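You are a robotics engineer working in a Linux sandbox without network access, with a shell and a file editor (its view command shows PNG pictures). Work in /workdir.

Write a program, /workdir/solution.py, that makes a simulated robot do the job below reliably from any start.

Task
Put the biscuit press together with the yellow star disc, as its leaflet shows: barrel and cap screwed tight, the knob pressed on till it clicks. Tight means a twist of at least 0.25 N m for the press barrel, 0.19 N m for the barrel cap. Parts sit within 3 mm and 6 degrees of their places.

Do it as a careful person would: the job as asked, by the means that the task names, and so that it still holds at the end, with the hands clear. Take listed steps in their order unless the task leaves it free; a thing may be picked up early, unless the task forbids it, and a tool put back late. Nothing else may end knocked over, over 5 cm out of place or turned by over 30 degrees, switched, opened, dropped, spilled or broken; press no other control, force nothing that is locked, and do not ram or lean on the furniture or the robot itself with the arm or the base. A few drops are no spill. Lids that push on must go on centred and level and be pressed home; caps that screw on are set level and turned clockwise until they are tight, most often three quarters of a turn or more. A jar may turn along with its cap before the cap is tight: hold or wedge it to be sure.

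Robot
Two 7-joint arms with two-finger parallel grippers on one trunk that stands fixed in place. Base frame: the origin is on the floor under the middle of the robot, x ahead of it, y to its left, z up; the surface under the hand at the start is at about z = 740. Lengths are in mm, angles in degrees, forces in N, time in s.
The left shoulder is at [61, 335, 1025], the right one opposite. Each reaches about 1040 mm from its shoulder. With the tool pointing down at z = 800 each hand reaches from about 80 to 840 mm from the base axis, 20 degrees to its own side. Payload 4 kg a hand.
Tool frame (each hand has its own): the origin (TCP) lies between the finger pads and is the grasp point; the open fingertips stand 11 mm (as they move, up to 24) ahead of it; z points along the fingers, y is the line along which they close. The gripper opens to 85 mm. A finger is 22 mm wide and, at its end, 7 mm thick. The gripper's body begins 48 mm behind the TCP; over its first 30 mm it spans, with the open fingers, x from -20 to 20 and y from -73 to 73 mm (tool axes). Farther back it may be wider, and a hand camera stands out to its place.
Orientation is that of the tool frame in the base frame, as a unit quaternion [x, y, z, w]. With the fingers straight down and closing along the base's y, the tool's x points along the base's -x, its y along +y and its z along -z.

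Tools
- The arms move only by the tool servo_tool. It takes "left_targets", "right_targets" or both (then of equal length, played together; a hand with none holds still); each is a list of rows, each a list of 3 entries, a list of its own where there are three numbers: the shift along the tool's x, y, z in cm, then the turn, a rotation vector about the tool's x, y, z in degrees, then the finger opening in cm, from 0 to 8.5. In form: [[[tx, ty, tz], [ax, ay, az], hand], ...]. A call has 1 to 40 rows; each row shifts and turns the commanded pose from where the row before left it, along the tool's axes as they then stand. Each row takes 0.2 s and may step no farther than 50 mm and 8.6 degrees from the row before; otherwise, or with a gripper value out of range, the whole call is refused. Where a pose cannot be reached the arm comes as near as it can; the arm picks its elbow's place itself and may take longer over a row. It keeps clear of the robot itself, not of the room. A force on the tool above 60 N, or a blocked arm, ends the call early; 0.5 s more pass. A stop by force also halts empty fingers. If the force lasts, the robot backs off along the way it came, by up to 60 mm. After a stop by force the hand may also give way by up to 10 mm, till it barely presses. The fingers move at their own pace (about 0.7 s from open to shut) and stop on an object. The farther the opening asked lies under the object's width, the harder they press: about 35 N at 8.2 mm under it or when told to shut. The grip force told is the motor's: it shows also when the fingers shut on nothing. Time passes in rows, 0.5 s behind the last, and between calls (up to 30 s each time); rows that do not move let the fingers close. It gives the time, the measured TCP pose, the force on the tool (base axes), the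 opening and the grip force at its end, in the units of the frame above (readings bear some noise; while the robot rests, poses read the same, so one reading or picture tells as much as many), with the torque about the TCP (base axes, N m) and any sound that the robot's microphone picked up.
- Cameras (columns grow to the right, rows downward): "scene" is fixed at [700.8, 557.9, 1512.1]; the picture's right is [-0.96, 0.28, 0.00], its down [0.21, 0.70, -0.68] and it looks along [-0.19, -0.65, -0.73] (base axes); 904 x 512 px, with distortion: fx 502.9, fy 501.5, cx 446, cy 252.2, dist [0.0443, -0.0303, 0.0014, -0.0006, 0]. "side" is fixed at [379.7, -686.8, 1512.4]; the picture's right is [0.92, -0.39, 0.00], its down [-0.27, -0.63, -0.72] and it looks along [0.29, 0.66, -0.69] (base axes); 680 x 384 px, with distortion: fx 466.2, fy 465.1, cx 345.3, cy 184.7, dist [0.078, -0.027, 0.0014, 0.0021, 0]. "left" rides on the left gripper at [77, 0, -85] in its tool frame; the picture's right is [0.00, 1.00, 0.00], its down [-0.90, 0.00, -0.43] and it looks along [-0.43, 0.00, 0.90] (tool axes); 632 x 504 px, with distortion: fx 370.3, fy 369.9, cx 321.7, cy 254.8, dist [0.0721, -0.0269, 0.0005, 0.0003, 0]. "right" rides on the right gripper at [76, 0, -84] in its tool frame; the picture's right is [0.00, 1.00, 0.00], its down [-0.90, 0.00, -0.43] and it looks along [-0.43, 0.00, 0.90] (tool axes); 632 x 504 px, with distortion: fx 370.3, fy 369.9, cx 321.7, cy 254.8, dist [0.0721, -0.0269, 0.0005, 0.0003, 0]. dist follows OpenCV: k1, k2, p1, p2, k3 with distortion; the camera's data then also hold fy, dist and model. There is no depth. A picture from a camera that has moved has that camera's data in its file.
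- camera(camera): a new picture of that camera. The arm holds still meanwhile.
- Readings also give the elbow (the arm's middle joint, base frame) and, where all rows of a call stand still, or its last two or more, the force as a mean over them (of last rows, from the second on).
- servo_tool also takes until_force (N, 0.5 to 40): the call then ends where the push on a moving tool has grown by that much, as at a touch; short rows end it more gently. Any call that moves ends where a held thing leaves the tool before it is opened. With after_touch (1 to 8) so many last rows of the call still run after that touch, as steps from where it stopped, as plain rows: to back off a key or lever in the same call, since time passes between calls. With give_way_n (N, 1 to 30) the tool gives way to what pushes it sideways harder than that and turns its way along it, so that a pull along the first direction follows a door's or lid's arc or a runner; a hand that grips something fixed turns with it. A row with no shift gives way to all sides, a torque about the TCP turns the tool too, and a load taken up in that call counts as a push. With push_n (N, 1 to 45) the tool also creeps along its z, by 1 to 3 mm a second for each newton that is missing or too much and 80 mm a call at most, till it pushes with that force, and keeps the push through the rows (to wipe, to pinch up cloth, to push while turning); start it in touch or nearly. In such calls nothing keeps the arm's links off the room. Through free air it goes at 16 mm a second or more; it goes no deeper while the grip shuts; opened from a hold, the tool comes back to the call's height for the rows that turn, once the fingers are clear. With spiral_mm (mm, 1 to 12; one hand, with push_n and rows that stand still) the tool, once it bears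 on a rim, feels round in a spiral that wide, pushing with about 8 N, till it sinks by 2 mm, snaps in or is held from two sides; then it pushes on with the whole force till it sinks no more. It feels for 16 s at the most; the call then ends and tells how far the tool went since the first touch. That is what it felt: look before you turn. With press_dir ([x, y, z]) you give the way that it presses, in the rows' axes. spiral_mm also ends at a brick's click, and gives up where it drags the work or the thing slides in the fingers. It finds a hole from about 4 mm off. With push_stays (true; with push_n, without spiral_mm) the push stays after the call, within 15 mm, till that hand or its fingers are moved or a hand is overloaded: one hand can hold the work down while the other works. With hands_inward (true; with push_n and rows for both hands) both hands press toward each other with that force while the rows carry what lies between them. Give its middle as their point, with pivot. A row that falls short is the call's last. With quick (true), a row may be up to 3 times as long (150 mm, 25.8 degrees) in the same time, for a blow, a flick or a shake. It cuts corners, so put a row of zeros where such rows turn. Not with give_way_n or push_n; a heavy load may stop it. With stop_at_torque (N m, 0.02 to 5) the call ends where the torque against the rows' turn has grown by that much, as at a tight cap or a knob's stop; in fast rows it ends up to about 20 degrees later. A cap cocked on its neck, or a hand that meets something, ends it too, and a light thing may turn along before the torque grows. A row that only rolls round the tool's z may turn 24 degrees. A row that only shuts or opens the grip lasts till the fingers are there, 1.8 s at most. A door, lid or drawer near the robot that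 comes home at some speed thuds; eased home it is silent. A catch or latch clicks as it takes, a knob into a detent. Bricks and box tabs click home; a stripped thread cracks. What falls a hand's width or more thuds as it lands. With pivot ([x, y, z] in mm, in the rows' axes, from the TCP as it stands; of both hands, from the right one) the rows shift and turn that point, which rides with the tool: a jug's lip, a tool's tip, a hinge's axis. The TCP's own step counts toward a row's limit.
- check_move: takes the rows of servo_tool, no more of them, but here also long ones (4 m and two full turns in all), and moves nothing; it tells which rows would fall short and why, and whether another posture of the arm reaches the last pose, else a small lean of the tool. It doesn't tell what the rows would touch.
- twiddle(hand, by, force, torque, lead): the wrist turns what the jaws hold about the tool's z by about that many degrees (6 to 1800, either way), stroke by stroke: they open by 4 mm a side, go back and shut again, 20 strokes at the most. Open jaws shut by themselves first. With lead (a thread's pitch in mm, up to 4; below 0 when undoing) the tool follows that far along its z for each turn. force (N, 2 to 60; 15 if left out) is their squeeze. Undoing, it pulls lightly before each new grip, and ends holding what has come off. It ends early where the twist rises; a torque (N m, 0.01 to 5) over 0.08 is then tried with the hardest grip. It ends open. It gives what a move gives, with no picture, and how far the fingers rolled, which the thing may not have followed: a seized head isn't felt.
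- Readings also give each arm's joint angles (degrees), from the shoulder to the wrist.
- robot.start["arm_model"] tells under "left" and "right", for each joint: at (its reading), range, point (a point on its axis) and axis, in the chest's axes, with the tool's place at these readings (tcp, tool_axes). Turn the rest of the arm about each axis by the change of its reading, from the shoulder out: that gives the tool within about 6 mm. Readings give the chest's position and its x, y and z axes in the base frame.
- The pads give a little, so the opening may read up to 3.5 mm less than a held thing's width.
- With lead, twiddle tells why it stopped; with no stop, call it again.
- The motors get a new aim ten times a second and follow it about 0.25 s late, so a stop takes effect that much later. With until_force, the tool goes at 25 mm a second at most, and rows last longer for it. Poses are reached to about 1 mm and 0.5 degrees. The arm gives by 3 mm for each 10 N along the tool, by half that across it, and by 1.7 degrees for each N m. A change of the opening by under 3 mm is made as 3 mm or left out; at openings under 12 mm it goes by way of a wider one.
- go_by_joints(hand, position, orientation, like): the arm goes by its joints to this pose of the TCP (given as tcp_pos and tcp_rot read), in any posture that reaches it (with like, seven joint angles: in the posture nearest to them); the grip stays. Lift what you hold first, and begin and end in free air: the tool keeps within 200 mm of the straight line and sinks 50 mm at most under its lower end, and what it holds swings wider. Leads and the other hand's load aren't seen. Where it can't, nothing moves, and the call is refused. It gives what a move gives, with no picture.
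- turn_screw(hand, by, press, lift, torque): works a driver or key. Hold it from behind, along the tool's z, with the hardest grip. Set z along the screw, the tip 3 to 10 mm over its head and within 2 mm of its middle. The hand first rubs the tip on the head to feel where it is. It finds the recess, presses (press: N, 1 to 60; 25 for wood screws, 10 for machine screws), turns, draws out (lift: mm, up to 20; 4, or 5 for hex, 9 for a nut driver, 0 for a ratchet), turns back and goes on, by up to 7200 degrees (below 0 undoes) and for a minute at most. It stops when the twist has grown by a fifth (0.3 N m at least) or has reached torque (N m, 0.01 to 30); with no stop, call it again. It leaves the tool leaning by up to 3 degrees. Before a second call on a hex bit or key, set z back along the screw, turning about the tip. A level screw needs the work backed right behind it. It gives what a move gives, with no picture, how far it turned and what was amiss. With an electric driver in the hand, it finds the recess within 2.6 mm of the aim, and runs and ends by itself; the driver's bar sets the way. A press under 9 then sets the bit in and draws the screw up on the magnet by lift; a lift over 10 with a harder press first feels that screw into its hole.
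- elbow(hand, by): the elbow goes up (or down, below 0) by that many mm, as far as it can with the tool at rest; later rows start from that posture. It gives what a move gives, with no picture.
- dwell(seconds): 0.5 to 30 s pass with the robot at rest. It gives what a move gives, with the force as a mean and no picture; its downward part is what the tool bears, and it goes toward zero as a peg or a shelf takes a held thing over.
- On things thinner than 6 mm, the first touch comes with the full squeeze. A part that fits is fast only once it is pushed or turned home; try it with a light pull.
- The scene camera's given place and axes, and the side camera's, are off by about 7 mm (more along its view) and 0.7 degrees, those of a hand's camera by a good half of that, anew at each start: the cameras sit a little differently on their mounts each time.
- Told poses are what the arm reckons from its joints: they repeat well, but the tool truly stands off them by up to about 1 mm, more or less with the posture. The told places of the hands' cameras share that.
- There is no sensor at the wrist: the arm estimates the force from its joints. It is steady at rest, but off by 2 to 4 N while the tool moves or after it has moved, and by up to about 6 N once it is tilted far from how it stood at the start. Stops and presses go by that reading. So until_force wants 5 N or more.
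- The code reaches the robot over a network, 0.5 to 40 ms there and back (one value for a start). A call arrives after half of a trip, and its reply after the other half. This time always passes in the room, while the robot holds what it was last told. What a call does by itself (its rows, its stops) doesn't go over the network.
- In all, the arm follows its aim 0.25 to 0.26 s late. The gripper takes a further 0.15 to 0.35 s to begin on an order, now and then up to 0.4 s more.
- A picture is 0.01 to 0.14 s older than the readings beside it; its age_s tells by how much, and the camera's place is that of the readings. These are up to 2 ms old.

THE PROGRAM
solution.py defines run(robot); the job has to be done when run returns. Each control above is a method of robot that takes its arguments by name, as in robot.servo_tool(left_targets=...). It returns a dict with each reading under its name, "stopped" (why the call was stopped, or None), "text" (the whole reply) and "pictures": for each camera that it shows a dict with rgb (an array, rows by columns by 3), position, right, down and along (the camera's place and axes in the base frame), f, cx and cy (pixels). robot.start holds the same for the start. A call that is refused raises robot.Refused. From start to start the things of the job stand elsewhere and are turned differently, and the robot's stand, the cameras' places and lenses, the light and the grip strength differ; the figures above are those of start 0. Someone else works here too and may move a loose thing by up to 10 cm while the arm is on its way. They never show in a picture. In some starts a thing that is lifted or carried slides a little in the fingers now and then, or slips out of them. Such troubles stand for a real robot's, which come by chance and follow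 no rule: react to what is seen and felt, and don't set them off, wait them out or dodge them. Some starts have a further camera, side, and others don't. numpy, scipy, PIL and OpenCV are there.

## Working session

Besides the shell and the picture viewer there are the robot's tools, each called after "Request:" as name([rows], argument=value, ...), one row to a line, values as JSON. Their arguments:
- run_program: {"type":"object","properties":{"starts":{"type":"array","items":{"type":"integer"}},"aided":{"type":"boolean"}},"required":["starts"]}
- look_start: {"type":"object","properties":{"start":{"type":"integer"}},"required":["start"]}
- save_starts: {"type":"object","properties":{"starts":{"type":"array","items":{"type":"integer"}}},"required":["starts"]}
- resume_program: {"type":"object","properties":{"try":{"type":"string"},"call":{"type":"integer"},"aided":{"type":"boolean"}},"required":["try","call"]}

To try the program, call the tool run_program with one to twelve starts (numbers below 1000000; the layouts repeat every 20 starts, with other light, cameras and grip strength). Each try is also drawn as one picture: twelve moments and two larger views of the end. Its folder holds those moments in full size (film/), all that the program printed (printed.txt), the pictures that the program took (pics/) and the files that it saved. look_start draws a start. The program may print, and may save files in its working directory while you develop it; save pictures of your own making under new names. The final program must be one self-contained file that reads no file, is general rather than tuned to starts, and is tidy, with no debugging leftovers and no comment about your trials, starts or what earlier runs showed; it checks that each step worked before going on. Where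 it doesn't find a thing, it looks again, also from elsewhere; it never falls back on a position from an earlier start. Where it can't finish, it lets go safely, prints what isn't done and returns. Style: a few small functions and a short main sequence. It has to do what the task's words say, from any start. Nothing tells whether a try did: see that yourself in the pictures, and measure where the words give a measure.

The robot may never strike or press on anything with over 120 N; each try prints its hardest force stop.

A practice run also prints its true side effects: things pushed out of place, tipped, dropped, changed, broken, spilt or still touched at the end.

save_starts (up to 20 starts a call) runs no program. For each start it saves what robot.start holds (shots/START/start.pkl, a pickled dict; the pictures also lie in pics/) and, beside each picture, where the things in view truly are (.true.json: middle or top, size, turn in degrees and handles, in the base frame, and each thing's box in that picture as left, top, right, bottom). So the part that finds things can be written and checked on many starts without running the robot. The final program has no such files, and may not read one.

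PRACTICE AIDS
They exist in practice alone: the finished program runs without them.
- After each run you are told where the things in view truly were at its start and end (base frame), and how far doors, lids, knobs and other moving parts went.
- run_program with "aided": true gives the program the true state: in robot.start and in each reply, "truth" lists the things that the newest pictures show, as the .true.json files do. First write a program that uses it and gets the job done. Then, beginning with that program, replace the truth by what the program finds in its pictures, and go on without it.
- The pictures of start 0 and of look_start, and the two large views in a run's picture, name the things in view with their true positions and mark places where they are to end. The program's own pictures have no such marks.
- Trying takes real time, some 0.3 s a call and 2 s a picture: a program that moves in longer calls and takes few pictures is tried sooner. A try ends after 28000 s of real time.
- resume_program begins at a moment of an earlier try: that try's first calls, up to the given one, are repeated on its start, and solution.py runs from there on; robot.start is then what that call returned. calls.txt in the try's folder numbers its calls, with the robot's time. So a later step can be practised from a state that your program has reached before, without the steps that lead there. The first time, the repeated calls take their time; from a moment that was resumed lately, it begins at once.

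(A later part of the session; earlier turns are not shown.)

Request:
run_program(starts=[437,438,423], aided=true)

```text
start 437: the program ran to its end; ended at 212 s after 162 calls; force stops 0; side effects: none; picture: runs/068_start437/film.png
truly, at the start (base frame, mm): biscuit press foot middle [715.0, -80.0, 752.0], turned -99.0 degrees; yellow star disc middle [551.0, -277.0, 761.0], turned 59.0 degrees; press plunger middle [620.0, -69.0, 813.0], turned 171.0 degrees; press barrel middle [496.0, -96.0, 763.0], turned -19.0 degrees; barrel cap middle [544.0, 38.0, 750.0], turned -70.0 degrees; plunger knob middle [542.0, 117.0, 754.0], turned -43.0 degrees; pink flower disc middle [485.0, -237.0, 761.0], turned 59.0 degrees; disc rest middle [551.0, -277.0, 749.0], turned 149.0 degrees; pressing block middle [530.0, 385.0, 752.0], turned 90.0 degrees; green clover disc middle [618.0, -318.0, 761.0], turned 59.0 degrees; pressing block middle [620.0, 385.0, 752.0], turned 90.0 degrees; thrust collar middle [705.0, 385.0, 744.0], turned 90.0 degrees; strainer plate middle [540.0, 490.0, 748.0], turned 90.0 degrees; pressing plate middle [660.0, 490.0, 753.0], turned 90.0 degrees
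truly, at the end (base frame, mm): biscuit press foot middle [404.0, 59.0, 752.0], turned 38.0 degrees; yellow star disc middle [537.0, -305.0, 752.0], turned 54.0 degrees; press plunger middle [620.0, -69.0, 813.0], turned 171.0 degrees; press barrel middle [496.0, -96.0, 763.0], turned -19.0 degrees; barrel cap middle [544.0, 38.0, 750.0], turned -70.0 degrees; plunger knob middle [542.0, 117.0, 754.0], turned -43.0 degrees; disc rest middle [551.0, -277.0, 749.0], turned 149.0 degrees; green clover disc middle [618.0, -318.0, 761.0], turned 59.0 degrees; pink flower disc middle [485.0, -237.0, 761.0], turned 59.0 degrees; strainer plate middle [540.0, 490.0, 748.0], turned 90.0 degrees; pressing block middle [530.0, 385.0, 752.0], turned 90.0 degrees; pressing block middle [620.0, 385.0, 752.0], turned 90.0 degrees; biscuit press leaflet middle [894.0, -260.0, 873.0], turned -90.0 degrees; pressing plate middle [660.0, 490.0, 753.0], turned 90.0 degrees
truly, parts that move: brown carton front top flap turns from 90 (shut) to 0 (open) degrees: 0 at the start, 0 to 0 on the way, 0 at the end
right lean 8 3.2:w46.8,t1 3.4:w46.8,t1 3.4:w46.8,t0 2.5:w46.8,t1 1.8:w46.8,t1 2.0:w46.8,t0 2.5:w46.8,t1 2.5:w46.8,t0 2.4:w46.8,t0 0.9:w37.8,t27
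t=212 calls=162 views=38 cpu=22

start 438: the program ran to its end; ended at 225 s after 177 calls; force stops 0; side effects: none; picture: runs/068_start438/film.png
truly, at the start (base frame, mm): biscuit press foot middle [638.0, -70.0, 752.0], turned -174.0 degrees; yellow star disc middle [589.0, -243.0, 761.0], turned 83.0 degrees; press plunger middle [460.0, 161.0, 813.0], turned 159.0 degrees; press barrel middle [525.0, -57.0, 763.0], turned -86.0 degrees; barrel cap middle [711.0, 222.0, 750.0], turned -59.0 degrees; plunger knob middle [514.0, 66.0, 754.0], turned -58.0 degrees; pink flower disc middle [511.0, -234.0, 761.0], turned 83.0 degrees; disc rest middle [589.0, -243.0, 749.0], turned 173.0 degrees; green clover disc middle [666.0, -253.0, 761.0], turned 83.0 degrees; pressing block middle [530.0, 385.0, 752.0], turned 90.0 degrees; pressing block middle [620.0, 385.0, 752.0], turned 90.0 degrees; biscuit press leaflet middle [892.0, -260.0, 873.0], turned -90.0 degrees
truly, at the end (base frame, mm): biscuit press foot middle [401.0, 1.0, 752.0], turned -164.0 degrees; yellow star disc middle [599.0, -191.0, 742.0], turned 92.0 degrees; press plunger middle [460.0, 161.0, 813.0], turned 159.0 degrees; press barrel middle [525.0, -57.0, 763.0], turned -86.0 degrees; barrel cap middle [711.0, 222.0, 750.0], turned -59.0 degrees; plunger knob middle [514.0, 66.0, 754.0], turned -58.0 degrees; disc rest middle [590.0, -242.0, 749.0], turned 173.0 degrees; pink flower disc middle [512.0, -232.0, 761.0], turned 83.0 degrees; green clover disc middle [667.0, -252.0, 761.0], turned 83.0 degrees; biscuit press leaflet middle [892.0, -260.0, 873.0], turned -90.0 degrees
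left lean 16 3.1:w46.8,t1 4.3:w46.8,t1 2.9:w46.8,t0 3.0:w46.8,t0 3.1:w46.8,t0 2.6:w46.8,t1 1.8:w46.8,t0 1.5:w46.8,t1 1.5:w46.8,t4 1.3:w46.4,t0 1.5:w46.4,t0 2.0:w38.4,t0
t=225 calls=177 views=41 cpu=24

start 423: the program ran to its end; ended at 288 s after 239 calls; force stops 0; side effects: none; picture: runs/068_start423/film.png
truly, at the start (base frame, mm): biscuit press foot middle [668.0, -209.0, 752.0], turned 10.0 degrees; yellow star disc middle [599.0, -376.0, 761.0], turned 71.0 degrees; press plunger middle [671.0, -125.0, 813.0], turned 48.0 degrees; press barrel middle [637.0, 103.0, 763.0], turned -17.0 degrees; barrel cap middle [756.0, -211.0, 750.0], turned 110.0 degrees; plunger knob middle [519.0, -75.0, 754.0], turned 37.0 degrees; pink flower disc middle [526.0, -350.0, 761.0], turned 71.0 degrees; disc rest middle [599.0, -376.0, 749.0], turned 161.0 degrees; green clover disc middle [673.0, -402.0, 761.0], turned 71.0 degrees; pressing block middle [580.0, 285.0, 752.0], turned 90.0 degrees; pressing block middle [670.0, 285.0, 752.0], turned 90.0 degrees; strainer plate middle [590.0, 390.0, 748.0], turned 90.0 degrees
truly, at the end (base frame, mm): biscuit press foot middle [420.0, 19.0, 752.0], turned 60.0 degrees; yellow star disc middle [597.0, -384.0, 761.0], turned 73.0 degrees; press plunger middle [671.0, -125.0, 813.0], turned 48.0 degrees; press barrel middle [637.0, 103.0, 763.0], turned -17.0 degrees; barrel cap middle [756.0, -211.0, 750.0], turned 110.0 degrees; plunger knob middle [519.0, -75.0, 754.0], turned 37.0 degrees; disc rest middle [599.0, -376.0, 749.0], turned 161.0 degrees; pink flower disc middle [526.0, -350.0, 761.0], turned 71.0 degrees; green clover disc middle [673.0, -402.0, 761.0], turned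 71.0 degrees; biscuit press leaflet middle [927.0, -373.0, 873.0], turned -91.0 degrees; strainer plate middle [590.0, 390.0, 748.0], turned 90.0 degrees; pressing block middle [580.0, 285.0, 752.0], turned 90.0 degrees; pressing plate middle [710.0, 390.0, 753.0], turned 90.0 degrees; pressing block middle [670.0, 285.0, 752.0], turned 90.0 degrees
right lean 8 3.2:w46.0,t0 3.2:w46.0,t1 3.3:w46.0,t1 3.2:w46.0,t1 2.9:w46.0,t1 2.8:w46.0,t0 1.7:w46.0,t1 2.3:w46.0,t1 2.0:w46.0,t0 1.1:w46.0,t0 1.4:w46.0,t2 1.8:w46.0,t1 1.2:w46.0,t0 0.3:w46.0,t1 -0.0:w46.0,t2 0.6:w46.0,t1 0.5:w46.0,t0 0.1:w46.0,t2
t=288 calls=239 views=54 cpu=29
```

```bash
cd /workdir; ls; ls src dev; wc -l src/*; cat src/10_geometry.py
```

```text
dev
pics
runs
shots
solution.py
src
start0
dev:
all.py
build.sh
cam.py
data.py
data2.py
ed.py
exp.py
exp_a.py
exp_drop.py
exp_flip.py
exp_grip.py
exp_over.py
exp_short.py
exp_state.py
exp_swing.py
fk.py
footer.py
hops.py
layouts.py
lg.sh
lib0.py
load.py
m1.png
m2.png
m3.png
mkstate.py
mont.py
s1.txt
shape.py
shape2.py
shape3.py
sum.py
t1.py
t10.py
t11.py
t12.py
t13.py
t14.py
t15.py
t16.py
t17.py
t18.py
t19.py
t2.py
t20.py
t21.py
t22.py
t23.py
t24.py
t25.py
t26.py
t27.py
t28.py
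t3.py
t4.py
t5.py
t6.py
t7.py
t8.py
t9.py
v.py
v0.py

src:
10_geometry.py
20_vision.py
30_arm.py
40_table.py
50_handling.py
60_steps.py
  184 src/10_geometry.py
  327 src/20_vision.py
  209 src/30_arm.py
  248 src/40_table.py
  171 src/50_handling.py
  349 src/60_steps.py
 1488 total
"""Puts the biscuit press together: foot, yellow disc, barrel, plunger, cap, knob.

Lengths are in mm and angles in degrees. Poses are given in the base frame, lowered so
that the table is at z = 0. A part's pose is the middle of its underside, z along its axis.
"""
import contextlib
import copy
import functools
import itertools
import operator
import re
from collections import namedtuple

import cv2
import numpy as np
from scipy.ndimage import maximum_filter1d
from scipy.spatial.transform import Rotation

X, Y, UP = np.eye(3)
DOWN = np.diag([-1.0, 1.0, -1.0])


class Trouble(Exception):
    """A move or a step did not come out as meant."""


# ---------------------------------------------------------------- geometry

def unit(v):
    return v / (np.linalg.norm(v) + 1e-12)


def flat(v):
    return np.asarray(v) * [1, 1, 0]


def spin(rotvec):
    return cv2.Rodrigues(np.radians(np.asarray(rotvec, float)))[0]


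def rotvec_of(R):
    return Rotation.from_matrix(R).as_rotvec(degrees=True)


def angle(a, b):
    return np.degrees(np.arctan2(np.linalg.norm(np.cross(a, b)), a @ b))


def swing(a, b):
    """The rotation vector of the shortest turn from direction a to direction b."""
    return unit(np.cross(a, b)) * angle(a, b)


def bearing(v):
    return np.degrees(np.arctan2(v[1], v[0]))


def tipped(yaw, tilt):
    """The orientation whose z is tipped from upright toward the bearing yaw; its y stays level."""
    return spin(UP * yaw) @ spin(Y * tilt)


class Pose:
    def __init__(self, p, R=np.eye(3)):
        self.p, self.R, self.axis = np.array(p, float), R, R[:, 2]

    def __matmul__(self, other):
        if isinstance(other, Pose):
            return Pose(self @ other.p, self.R @ other.R)
        return self.p + np.asarray(other) @ self.R.T

    def inv(self):
        return Pose(-self.R.T @ self.p, self.R.T)

    def shifted(self, v):
        return Pose(self.p + v, self.R)

    def turned(self, rotvec, about):
        turn = spin(rotvec)
        return Pose(about + turn @ (self.p - about), turn @ self.R)


def apart(a, b):
    """How far two poses lie apart; a degree counts as 1.5 mm."""
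    return max(np.linalg.norm(a.p - b.p), 1.5 * np.linalg.norm(rotvec_of(a.R.T @ b.R)))


# ---------------------------------------------------------------- the parts

# hue: None for white or clear; pieces: convex bodies of revolution, as (height, radius) rings;
# grip: height at which it is held; over: how far the fingertips pass that point;
# seat: height of its underside in the finished press; rests: (tilt, height) of the ways it can lie;
# hollow: whether one looks into it, which tells foot from cap; veil: clear pieces that may hide its outline.
TEAL, YELLOW, ORANGE = (160, 200), (47, 66), (12, 26)
Part = namedtuple('Part', 'name hue pieces width grip over seat rests hollow veil', defaults=(None, ()))
FOOT = Part('foot', TEAL, (((0, 28.75), (24.4, 28.75)),), 57.6, 12, 8, 0, ((0, 0), (90, 28.75)), True)
DISC = Part('yellow disc', YELLOW, (((0, 23.55), (4.4, 23.55)),), 46.3, 3.2, 2, 12, ((0, 19), (0, 0)))
BARREL = Part('barrel', None, (((0, 22.4), (1.2, 23.4), (113.8, 23.4), (115, 22.4)),),
              46.5, 102, 10, 17, ((90, 23.4), (0, 0)))
PLUNGER = Part('plunger', None, (((0, 19.7), (9.7, 19.7)), ((10, 5), (136, 5)), ((136, 3.8), (147, 3.8))),
               10, 131, 8, 17, ((0, 0), (96.5, 20.5)))
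CAP = Part('cap', TEAL, (((0, 28.4), (12.6, 28.4), (14, 27)), ((14, 10), (20, 10))),
           56.8, 7, 5, 122, ((0, 0), (180, 20), (90, 28.4)), False)
KNOB = Part('knob', ORANGE, (((0, 12), (14, 12)), ((11, 12), (16, 17.8), (23, 18), (27.2, 14.8), (28.5, 7))),
            35.6, 21, 10, 154, ((0, 0), (180, 28.5), (71, 11.3), (90, 18)))
PARTS = (FOOT, DISC, BARREL, PLUNGER, CAP, KNOB)


def height_of(part):
    return part.pieces[-1][-1][0]


def radius_of(part):
    return max(r for piece in part.pieces for _, r in piece)


def middle_of(part, pose):
    return pose @ (UP * height_of(part) / 2)


def end_for_end(part, pose):
    return pose @ Pose(UP * height_of(part), spin(X * 180))


def rings(piece, count=64):
    a = np.arange(count) * 2 * np.pi / count
    return np.concatenate([np.c_[r * np.cos(a), r * np.sin(a), np.full(count, z)] for z, r in piece])


@functools.cache
def body_of(part):
    """Points all over the part, about a centimetre apart."""
    levels = []
    for heights, radii in (np.transpose(piece) for piece in part.pieces):
        for z in np.linspace(heights[0], heights[-1], int(np.ptp(heights) / 12) + 2):
            levels.append((z, np.interp(z, heights, radii)))
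    return rings(levels + [(height_of(part), radius_of(part) / 8)], 16)


def fingertip(opening):
    """How far the fingertips stand ahead of the TCP."""
    return np.interp(opening, [10, 36, 47, 58, 85], [24.2, 22.9, 21.5, 19.4, 11])


def hand_boxes(opening):
    """The hand as boxes (low corner, high corner) in the tool frame; the four finger boxes come first."""
    y, z = opening / 2, fingertip(opening)
    finger = [((-11, y, z - 14), (11, y + 8, z)), ((-14, y, z - 48), (14, y + 17, z - 14))]
    mirrored = [((a[0], -b[1], a[2]), (b[0], -a[1], b[2])) for a, b in finger]
    knuckle = max(y + 31, 58)
    return np.array(finger + mirrored + [
        ((-20, y, -95), (20, knuckle, z - 42)), ((-20, -knuckle, -95), (20, -y, z - 42)),
        ((-20, -50, -100), (20, 50, -48)), ((-54, -20, -120), (0, 20, -82)),
        ((-44, -44, -350), (44, 44, -100)), ((35, -48, -170), (80, 48, -135)),
        ((70, -15, -115), (102, 15, -83))], float)


def corners(boxes):
    pick = np.array(list(itertools.product((False, True), repeat=3)))
    return np.where(pick, boxes[..., 1:, :], boxes[..., :1, :]).reshape(-1, 3)


def gap(boxes, tool, points):
    """The least distance between boxes that ride on the tool and points in the room; below 0 if one lies inside."""
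    local = (points[np.hypot(*(points - tool.p).T[:2]) < 320] - tool.p) @ tool.R
    out = np.maximum(boxes[:, :1] - local, local - boxes[:, 1:])
    return (np.sqrt((out.clip(0) ** 2).sum(2)) + np.minimum(out.max(2), 0)).min(initial=100)


def lowest(boxes, tool):
    return (tool @ corners(boxes))[:, 2].min()


def overreach(boxes, tool):
    """How far the hand stands into the back of the table, where the leaflets lean."""
    x, _, z = (tool @ corners(boxes)).T
    return np.max((x - 0.3 * z - 745)[z < 290], initial=0)


def hand_turn(yaw, lean=0):
    """The tool's orientation: fingers down, leaned about the closing line, then turned about the vertical."""
    return tipped(yaw, lean) @ DOWN
```

```bash
cd /workdir; cat src/50_handling.py
```

```text
# ---------------------------------------------------------------- taking a part and putting it down

def grip_on(part, yaw, lean, height=None, over=None):
    """The tool's pose in the part's frame: fingers on both sides of the axis, leaned against it."""
    R = hand_turn(yaw, lean)
    return Pose(UP * (height or part.grip) - R[:, 2] * (fingertip(part.width) - (over or part.over)), R)


def grips_on(part, pose):
    """(extra price, grip) for all ways to take the part: from its top if it stands, else as near to that as can be."""
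    def all_round(leans, *shape):
        return [grip_on(part, yaw, lean, *shape) for yaw in range(0, 360, 10) for lean in leans]

    def across(leans, *shape):
        return [(abs(lean) / 3 + abs(skew) / 2, grip_on(part, yaw + skew, lean, *shape))
                for yaw, skew, lean in itertools.product((0, 180), (0, 8, -8, 20, -20), leans)]

    nearly_straight = (0, 8, -8, 16, -16, 26, -26)
    if part is DISC and (pose.p[2] < 18 or not at_rest(part, pose)):
        depths = (3.4, 2) if at_rest(part, pose) else (8, 6, 4, 2)
        return [(3 * (8 - over), grip) for over in depths for grip in all_round(nearly_straight, part.grip, over)]
    if pose.axis[2] > 0.7:
        return [(0, grip) for grip in all_round((-35, -48) if part is BARREL else nearly_straight)]
    if pose.axis[2] < -0.7:
        grips = all_round((145, 132), 13, 10) if part is BARREL else all_round((135, -135), height_of(part) - 17, 11)
        return [(10, grip) for grip in grips]
    slanted, square, backward = (35, -35, 48, -48, 60), (90, -90), (115, -115, 130, -130)
    if part is BARREL:
        good = across((-35, -48))
        poor = across((35, 48, 60, -60)) + across(square, 30) + across(square, 58) + across(square, 85)
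    elif part is PLUNGER:
        good, poor = across(slanted, 70, 4) + across(slanted, 45, 4), across(square + backward, 50, 4)
    else:
        good, poor = across(slanted, 17, 11), across(square + backward, 17, 11)
    return good + [(extra + 20, grip) for extra, grip in poor]


def opening_for(part):
    return min(part.width + (16 if part is DISC else 26), 85)


def ways_to_take(table, part, pose, points):
    """Options to take the part that lies so. The barrel's ends look alike, so either may be taken for its top."""
    poses, options = [pose] + [end_for_end(part, pose)] * (part is BARREL and not table.ends_known), []
    for pose in poses:
        for arm, (extra, grip) in itertools.product(table.arms, grips_on(part, pose)):
            tool = pose @ grip
            if arm.part in (None, part) and tool.axis[2] < -0.3:
                cost = extra + price(arm, tool, hand_boxes(opening_for(part)), points)
                options.append((cost, arm, [arm.eased(tool.shifted(UP * 55)), tool], pose, grip))
    return options


def pick(table, part):
    """Takes the part off the table and gives the arm that holds it."""
    options = ways_to_take(table, part, table.places[part], table.obstacles([part]))
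    if part in table.fallen and all(option[0] == np.inf for option in options):
        table.lose(part, table.places[part].p)
    arm, (above, planned), table.places[part], grip = table.choose(options, f'take the {part.name}')
    table.go(arm, above, opening_for(part))
    tool = table.find(arm, part) @ grip
    if apart(tool, planned) > 25 or lowest(hand_boxes(opening_for(part)), tool) < -0.7:
        raise Trouble(f'the {part.name} does not lie as it did')
    arm.move(arm.eased(tool.shifted(UP * 28)))
    arm.move(tool, step=5, until_force=10)
    arm.trim(tool, 0.8)
    if apart(arm.pose, table.find(arm, part, least=0.4) @ grip) > 5 + arm.camera_doubt:
        raise Trouble(f'the {part.name} is not between the fingers')
    arm.fingers(part.width - 9)
    if not arm.grips(part.width):
        table.fallen.add(part)
        raise Trouble(f'the fingers did not close on the {part.name}')
    pose = table.places.pop(part)
    table.fallen.discard(part)
    arm.part, arm.hold, arm.hold_unsure = part, arm.pose.inv() @ pose, part is DISC and not at_rest(part, pose)
    if part is DISC and pose.p[2] > 18:
        table.clutter = np.concatenate([table.clutter, pose @ rings([(-5, 20)], 16)])
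    arm.hold = arm.hold.turned(swing(arm.hold.axis, arm.hold.axis * [1, 0, 1]), arm.pinch).shifted(-Y * arm.pinch[1])
    arm.rise(25)
    return arm


def measure_hold(arm, view):
    """Finds how the part now sits in the fingers."""
    part, tool = arm.part, view.tool
    held, best = tool @ arm.hold, Sight(None, 0, 0)
    for tilt, drop in itertools.product((0, 6, -6, 14, -14, 25, -25), (0, 6)):
        guess = held.turned(tool.R[:, 1] * tilt, tool @ arm.pinch).shifted(-UP * drop)
        sight = fit(view, part, guess, [4, 0.6, 4, 0.6, 5, 0.6], tool.R, reach=9)
        best = max(best, sight._replace(score=sight.score - angle(sight.pose.axis, held.axis) / 150), key=score_of)
        if best.score > 0.8:
            break
    if best.score > 0.4:
        arm.hold = tool.inv() @ best.pose
    arm.hold_unsure = best.score <= 0.4


def carrying(arm, spot, yaw, axis=-UP):
    """The tool's pose that has the held part's underside at the spot; upright, unless another axis is asked for."""
    R = hand_turn(yaw) @ spin(swing(arm.hold.axis, axis))
    return Pose(spot - R @ arm.hold.p, R)


def free_spots(table, but=()):
    """(price, spot) for bare spots in front of the robot, the roomiest first."""
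    points = flat(table.obstacles(but))
    spots = [np.array([x, y, 0.0]) for x in range(400, 620, 20) for y in range(-200, 201, 20)]
    room = [np.linalg.norm(points - spot, axis=1).min(initial=150) for spot in spots]
    return sorted(((1500 / (r + 1) + np.linalg.norm(spot - [480, 0, 0]) / 15, spot) for r, spot in zip(room, spots)),
                  key=lambda entry: entry[0])


def set_down(table, arm, spots):
    """Stands the held part on one of the (price, spot) entries; if it can't stand, lays it ready for a better grip."""
    part, points, options = arm.part, table.obstacles(), []
    under = -lowest(hand_boxes(part.width), arm.hold.inv())
    upright = angle(arm.hold.axis, -UP) < 72 and under < 12
    axis, z = (-UP, max(under, 0)) if upright else (X * np.sign(arm.hold.axis[0]), radius_of(part))

    def resting(tool):
        pose = tool @ arm.hold
        tilt, height = (0, 0) if upright else min(part.rests, key=lambda rest: abs(rest[0] - 80))
        return Pose(flat(pose.p) + UP * height, tipped(bearing(pose.axis), tilt))

    for (extra, spot), yaw in itertools.product(spots, range(0, 360, 20)):
        tool = carrying(arm, spot + UP * (z + 2), yaw, axis)
        cost = extra + price(arm, tool, arm.boxes(), points)
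        if cost < np.inf and not upright:
            cost += min(way[0] for way in ways_to_take(table, part, resting(tool), points))
        options.append((cost, arm, [tool.shifted(UP * (25 if upright else 85)), tool], spot, yaw))
    _, (above, _), spot, yaw = table.choose(options, f'set the {part.name} down')
    table.go(arm, above)
    view = table.look(arm)
    if upright and not arm.camera_doubt:
        measure_hold(arm, view)
    if not upright and arm.touch(60, 12):
        arm.let_go(part.width + 24)
        arm.rise(45)
        table.take_for_fallen(part, spot)
        raise Trouble(f'the {part.name} had swung down in the fingers')
    arm.move(carrying(arm, spot + UP * (z + 18), yaw, axis))
    arm.lower(arm.pose.p[2] - 16, 24)
    table.places[part] = resting(arm.pose)
    arm.let_go(part.width + 24)
    arm.rise(45)


def put_aside(table, arm):
    set_down(table, arm, free_spots(table)[:48:6])


def well_held(arm):
    """Whether the part is held from above, so that the camera shows its underside; the disc, by the very fingertips."""
    if arm.hold_unsure or arm.part is DISC and arm.hold.p[2] < fingertip(DISC.width) - 1.5:
        return False
    return angle(arm.hold.axis, -UP) < (56 if arm.part is BARREL and arm.hold.axis[0] < 0 else 32)


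def fetch(table, part):
    """Gives an arm that holds the part well, which may take putting it down and a new grip."""
    arm = next((arm for arm in table.arms if arm.part is part), None)
    if arm and arm.tangled:
        put_aside(table, arm)
    for _ in range(4):
        arm = arm if arm and arm.part else pick(table, part)
        if well_held(arm):
            return arm
        put_aside(table, arm)
    raise Trouble(f'the {part.name} can not be held well')
```

```bash
cd /workdir; cat src/60_steps.py
```

```text
# ---------------------------------------------------------------- the steps

# entry: height of the part's underside where it meets the press; loose: where it comes to rest before it is made fast,
# give or take play; top: height to be felt when it is home, with the fingers open by feeler; twist: N m to tighten it.
Joint = namedtuple('Joint', 'entry loose play top feeler twist')
JOINTS = {DISC: Joint(25, 12, 0, 17, 0, 0), BARREL: Joint(28, 21.8, 1.6, 132, 36, 0.38),
          PLUNGER: Joint(132, 17, 15, 164, 0, 0), CAP: Joint(164, 127, 10, 136, 36, 0.32),
          KNOB: Joint(164, 155, 4.5, 183, 0, 0)}
RIM = 25


def upright_at(table, arms, spot, opening, what):
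    """An arm and a clear pose for it with the fingers straight down at the spot."""
    tools, points = [Pose(spot, hand_turn(yaw)) for yaw in range(0, 360, 15)], table.obstacles([FOOT] + table.fitted)
    arm, (tool,) = table.choose([(price(arm, tool, hand_boxes(opening), points), arm, [tool])
                                 for arm in arms for tool in tools], what)
    return arm, tool


def feel_table(table, arm):
    """Touches the bare table to learn its height as this arm reckons it."""
    _, tool = upright_at(table, [arm], free_spots(table)[0][1] + UP * 45, 0, 'feel the table')
    table.go(arm, tool, 0)
    arm.lower(fingertip(0) + 2, 40)
    height = arm.pose.p[2] - fingertip(0)
    arm.rise(30)
    if abs(height) > 15:
        raise Trouble('the table is not felt where it is seen')
    arm.table += height


def holds_on_foot(table, spot, but):
    """Options to hold the foot from the side, low enough to leave the top to the other hand."""
    points, options = table.obstacles(but), []
    for arm, heading in itertools.product(table.arms, range(30, 150, 10)):
        R = hand_turn(180 - arm.sign * heading, 66)
        tool = Pose(spot + UP * 17.5 - 14 * R[:, 2], R)
        back = tool.shifted(-65 * tool.axis)
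        cost = price(arm, tool, hand_boxes(76), points) + price(arm, back, hand_boxes(76), points)
        options.append((cost / 2, arm, [back, tool]))
    return options


def hold_foot(table, arm, back, side):
    """Comes at the foot from behind and closes the fingers on it."""
    planned = table.places[FOOT].p
    table.go(arm, back, 76)
    off = table.find(arm, FOOT).p - planned
    if np.linalg.norm(off) > 8:
        raise Trouble('the foot has moved')
    side = side.shifted(side.R[:, 1] * (off @ side.R[:, 1]))
    arm.move(side, step=8, until_force=12)
    arm.trim(side, 0.8)
    arm.fingers(0)
    if not arm.grips(FOOT.width):
        raise Trouble('the fingers did not close on the foot')


def look_round(table, arm):
    """Gives (view, pose) sightings of the empty foot from all round, and makes sure that its open end is up."""
    sightings, shift = [], (0, 25, -25, 45)[len(table.unlucky) % 4]
    for roll, height, aside in ((60, 140, 60), (60, 55, 0), (150, 70, -35), (240, 55, 0), (240, 140, 60)):
        foot = table.places[FOOT].p
        R = hand_turn(bearing(foot - arm.shoulder) + arm.sign * (roll + shift))
        tool = Pose(foot + UP * height + R[:, 1] * aside, R)
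        while gap(hand_boxes(85), tool, table.obstacles()) < 15:
            tool = tool.shifted(UP * 10)
        table.go(arm, tool, 85)
        view = table.look(arm)
        pose = table.see(arm, view, FOOT)
        sightings.append((table.unblocked(view, arm, FOOT, pose), pose))
    if sum(shows_underside(*sighting) for sighting in sightings) > 2:
        table.places[FOOT], table.site = end_for_end(FOOT, pose), None
        raise Trouble('the foot stands upside down')
    return sightings


def place_foot(table):
    """Stands the empty foot where both arms get at it and nothing is in their way, unless it is there."""
    if table.fitted or table.site and FOOT in table.places and np.linalg.norm(table.places[FOOT].p - table.site.p) < 20:
        return
    spots = []
    for extra, spot in free_spots(table, [FOOT])[:40]:
        holding = min(hold[0] for hold in holds_on_foot(table, spot, [FOOT, DISC, BARREL]))
        spots.append((extra + abs(spot[1]) / 15 + holding, spot))
    arm = fetch(table, FOOT)
    set_down(table, arm, sorted(spots, key=lambda entry: entry[0])[:3])
    table.site = table.places[FOOT]
    if not arm.camera_doubt:
        look_round(table, arm)


def calibrate(table, arm):
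    """Learns how the hand's camera really sits, from views of the foot."""
    place_foot(table)
    error, table.places[FOOT], residual = camera_error_from(look_round(table, arm))
    if residual > 2.5:
        raise Trouble('the views of the foot do not agree')
    arm.camera_error, arm.camera_doubt = error, 0


def feel_in(arm, foot, yaw):
    """Lowers the held part into the press, trying spots round its axis till the part goes in.

    A barrel that stops high everywhere stays: its thread has caught, and the foot has come along to each spot.
    """
    joint = JOINTS[arm.part]
    hops = [0 * X, 0 * X] + [spin(UP * (a + 20 * r)) @ X * r for r in (1.5, 3) for a in range(0, 360, 60)]
    for turn, hop in enumerate(hops):
        if turn:
            arm.rise(joint.entry + 3 - (arm.pose @ arm.hold).p[2])
        if turn == 1 and arm.part is BARREL:
            measure_hold(arm, arm.look())
        start = carrying(arm, foot + hop + UP * (joint.entry + 3), yaw)
        arm.move(start, step=5, until_force=10)
        arm.trim(start)
        home = start.p[2] - 3 - (joint.entry - joint.loose)
        if arm.lower(home + joint.play, start.p[2] - home + 5):
            break
    else:
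        if arm.part is not BARREL:
            raise Trouble(f'the {arm.part.name} does not go in')
    arm.rise(0.8)


def dip_in(arm, foot, yaw):
    """The fingers don't fit into the foot: dips the disc's edge in and slides it to the wall, to drop from there."""
    tool = carrying(arm, foot + UP * (RIM + 3), yaw, np.array([np.copysign(0.31, arm.hold.axis[0]), 0, -0.95]))
    tool = tool.shifted(UP * max(RIM + 1 - lowest(hand_boxes(DISC.width), tool), 0))
    ahead = unit(flat(tool.R @ arm.hold.axis))
    arm.move(tool.shifted(UP * 8 - ahead * 5))
    arm.move(tool.shifted(-ahead * 5), step=3, until_force=10)
    arm.trim(tool.shifted(-ahead * 5), 0.7)
    arm.move(tool.shifted(ahead * 6), step=1.5, until_force=10)


def insert(table, part):
    """Brings the part over the press, sees how it sits in the fingers, lowers it and lets go of it there."""
    arm, joint, options = fetch(table, part), JOINTS[part], []
    foot, points = table.places[FOOT].p, table.obstacles([FOOT] + table.fitted)
    for yaw, side in itertools.product(range(0, 360, 15), (65, -65)):
        home = carrying(arm, foot + UP * joint.loose, yaw)
        aside = carrying(arm, foot + UP * (joint.entry + 25), yaw).shifted(flat(home.R @ [-20, side, -110]))
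        cost = price(arm, home, arm.boxes(), points) + price(arm, aside, arm.boxes(), points)
        options.append((cost, arm, [aside, home], yaw))
    _, (aside, _), yaw = table.choose(options, f'bring the {part.name} to the press')
    table.go(arm, aside)
    view = table.look(arm)
    measure_hold(arm, view)
    if not well_held(arm):
        raise Trouble(f'the {part.name} does not sit well in the fingers')
    planned, foot = foot, table.see(arm, view, FOOT).p
    if np.linalg.norm(foot - planned) > 20:
        raise Trouble('the foot has moved')
    arm.move(carrying(arm, foot + UP * (joint.entry + 12), yaw))
    (dip_in if part is DISC else feel_in)(arm, foot, yaw)
    arm.let_go(part.width + 14)
    table.fitted.append(part)
    arm.rise(40)


def feel_top(table, part, force=6):
    """Presses on the top of the press and tells by how much it stands too high."""
    joint = JOINTS[part]
    level = joint.top + fingertip(joint.feeler)
    clear = max(joint.top, 164 * (PLUNGER in table.fitted), RIM) + 40
    arm, tool = upright_at(table, table.arms, table.places[FOOT].p + UP * (clear + 24), 36, 'feel the press')
    table.go(arm, tool, 60)
    over = Pose(table.find(arm, FOOT).p + UP * (clear + 10), tool.R)
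    arm.asked = joint.feeler
    arm.move(over)
    arm.fingers(joint.feeler)
    arm.lower(level + joint.loose - part.seat + 1.2, arm.pose.p[2] - level + 6)
    if force > 6:
        arm.touch(30, force)
    height = arm.pose.p[2] - level
    arm.rise(clear - joint.top)
    return height


def centre(table, part, off):
    """Closes the fingers round a part that is caught on the press from three sides, so that it drops in."""
    spot = table.places[FOOT].p + UP * (part.seat + off) + grip_on(part, 0, 0).p
    arm, tool = upright_at(table, table.arms, spot, 76, f'centre the {part.name}')
    table.go(arm, tool.shifted(UP * 50), part.width + 20)
    tool = Pose(table.find(arm, FOOT).p + UP * spot[2], tool.R)
    for turn in (0, 60, -60):
        arm.move(tool.turned(UP * turn, tool.p), step=5, until_force=10)
        arm.trim(tool)
        arm.fingers(part.width - 5)
        arm.fingers(part.width + 20)
    arm.rise(50)


def tip_out(table):
    """Lifts the foot and rolls it over, so that a disc that lies badly in it slides out onto the table."""
    foot, points, options = table.places[FOOT].p, table.obstacles([FOOT, DISC]), []
    for cost, arm, (back, side) in holds_on_foot(table, foot, [FOOT, DISC]):
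        up = back.shifted(UP * 25)
        room = min(gap(hand_boxes(FOOT.width), up.turned(up.axis * roll, up.p), points) for roll in range(0, 360, 30))
        options.append((cost + 200 / max(room, 0.5), arm, [back, side, up]))
    arm, (back, side, up) = table.choose(options, 'tip the disc out')
    hold_foot(table, arm, back, side)
    arm.part, arm.hold = FOOT, arm.pose.inv() @ table.places.pop(FOOT)
    table.take_for_fallen(DISC, up.p)
    arm.move(side.shifted(UP * 25), up)
    joint = arm.joints[6]
    for roll in (170, 130, 170, 0):
        arm.unwind(joint - np.copysign(roll, joint))
    set_down(table, arm, [entry for entry in free_spots(table) if np.linalg.norm(flat(entry[1] - up.p)) > 130][:48:6])


def twist_tight(table, turner, holder, part):
    """Turns the part till it stops, then on in small steps till the holding hand feels the whole twist."""
    twist, start, joint = JOINTS[part].twist, turner.pose, turner.joints[6]
    nudge = [[[0, 0, 0], [0, 0, 0.75], 0]] * 2
    for _ in range(4):
        turner.reply = turner.robot.twiddle(hand=turner.side, by=1200, force=20, torque=twist - 0.05, lead=2.5)
        turner.asked = turner.opening
        table.threaded |= 'the twist' in turner.reply['text']
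        turner.unwind(joint)
        turner.move(start)
        turner.trim(start)
        turner.fingers(0)
        rest = holder.torque()
        felt = any(not turner.send(nudge) and rest - holder.torque() > twist for _ in range(12))
        turner.fingers(part.width + 14)
        turner.move(start)
        if felt:
            return
    raise Trouble(f'the {part.name} does not get tight')


def screw(table, part):
    """One hand holds the foot while the other screws the part tight from above."""
    options, foot = [], table.places[FOOT].p
    height = JOINTS[part].top + (3 if part is BARREL else 7)
    for (cost, holder, poses), flip in itertools.product(holds_on_foot(table, foot, [FOOT] + table.fitted), (45, 225)):
        turner, yaw = table.other(holder), bearing(poses[1].axis) + flip
        sweep = [Pose(foot + UP * height, hand_turn(yaw - by)) for by in (0, 65, 130)]
        cost += max(price(turner, tool, hand_boxes(72), table.obstacles([FOOT] + table.fitted)) for tool in sweep)
        options.append((cost, holder, poses, sweep[0]))
    holder, (back, side), top = table.choose(options, f'hold the foot for the {part.name}')
    turner = table.other(holder)
    table.go(turner, top.shifted(UP * 75), 76)
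    moved = table.find(turner, FOOT).p - foot
    top, back, side = top.shifted(moved), back.shifted(moved), side.shifted(moved)
    table.together = True
    hold_foot(table, holder, back, side)
    turner.move(top.shifted(UP * 40))
    turner.move(top, step=6, until_force=10)
    turner.trim(top)
    twist_tight(table, turner, holder, part)
    withdraw(table)


def withdraw(table):
    """Opens the empty hands and draws them back along their fingers, the upper one first."""
    for arm in sorted(table.arms, key=lambda arm: -arm.pose.p[2]):
        if arm.part and not arm.grips(arm.part.width):
            spot = flat((arm.pose @ arm.hold).p)
            if FOOT in table.places and np.linalg.norm(spot - table.places[FOOT].p) < 20:
                table.fitted.append(arm.part)
            else:
                table.lose(arm.part, spot)
            table.fallen.add(arm.part)
            arm.part = None
        if arm.pose.p[2] < 230:
            if not arm.part:
                arm.let_go(max(arm.asked, arm.opening + 14))
            arm.send(arm.rows([arm.eased(arm.pose.shifted(65 * (UP if arm.part else -arm.pose.axis)))], step=20))
    table.together = False


def fit_part(table, part):
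    """Puts the part in, feels that it sits, makes it fast in the way that it takes and feels that it is home."""
    joint = JOINTS[part]
    place_foot(table)
    if part not in table.fitted:
        table.arms[0].clicked = table.arms[1].clicked = False
        insert(table, part)
    elif part is DISC and part in table.fallen:
        tip_out(table)
        raise Trouble('the disc had fallen onto the foot')
    off = feel_top(table, part)
    if off < -2.5:
        table.take_for_fallen(part, table.places[FOOT].p)
        raise Trouble(f'the {part.name} is not in the press')
    if part is BARREL and off < 2.4 and not table.threaded:
        table.fitted.remove(part)
        table.places[part], table.ends_known = end_for_end(part, table.seat(part)), True
        raise Trouble('the barrel does not meet the thread, so its other end goes down')
    if off > joint.loose - part.seat + 2:
        if part is DISC:
            tip_out(table)
        else:
            centre(table, part, off)
        raise Trouble(f'the {part.name} was caught {off:.0f} mm over its place')
    if joint.twist:
        screw(table, part)
    if joint.loose > part.seat and abs(feel_top(table, part, 28 if part is KNOB else 6)) > 2:
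        raise Trouble(f'the {part.name} has not gone home')
    if part is KNOB and not any(arm.clicked for arm in table.arms):
        raise Trouble('the knob has not clicked')


def attempt(table, step, subject):
    """Does a step; after a trouble it draws back, finds everything anew and tries again in another way."""
    table.unlucky, table.needed = [], PARTS
    for turn in range(15):
        try:
            if turn:
                withdraw(table)
            if turn % 6 == 5 and not any(arm.part for arm in table.arms):
                for arm in table.arms:
                    table.untangle(arm)
            if table.missing(table.needed):
                table.survey(urgent=(FOOT, subject))
            return step(table, subject)
        except table.troubles as trouble:
            print(f'Trouble: {trouble}.')
            table.unlucky += table.chosen
    raise Trouble


def stand_back(table):
    """Puts down what is still held and takes both hands away."""
    with contextlib.suppress(*table.troubles):
        withdraw(table)
    for arm in table.arms:
        with contextlib.suppress(*table.troubles):
            if arm.part:
                put_aside(table, arm)
        with contextlib.suppress(*table.troubles):
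            table.park(arm)


def run(robot):
    table, to_do = Table(robot), list(PARTS[1:])
    with contextlib.suppress(*table.troubles):
        for arm in table.arms:
            arm.untangle()
        for step, arm in itertools.product((feel_table, calibrate), table.arms):
            attempt(table, step, arm)
        while to_do:
            attempt(table, fit_part, to_do[0])
            to_do.pop(0)
    stand_back(table)
    print(f'Not done: {", ".join(part.name for part in to_do)}.' if to_do else 'The press is put together.')
```

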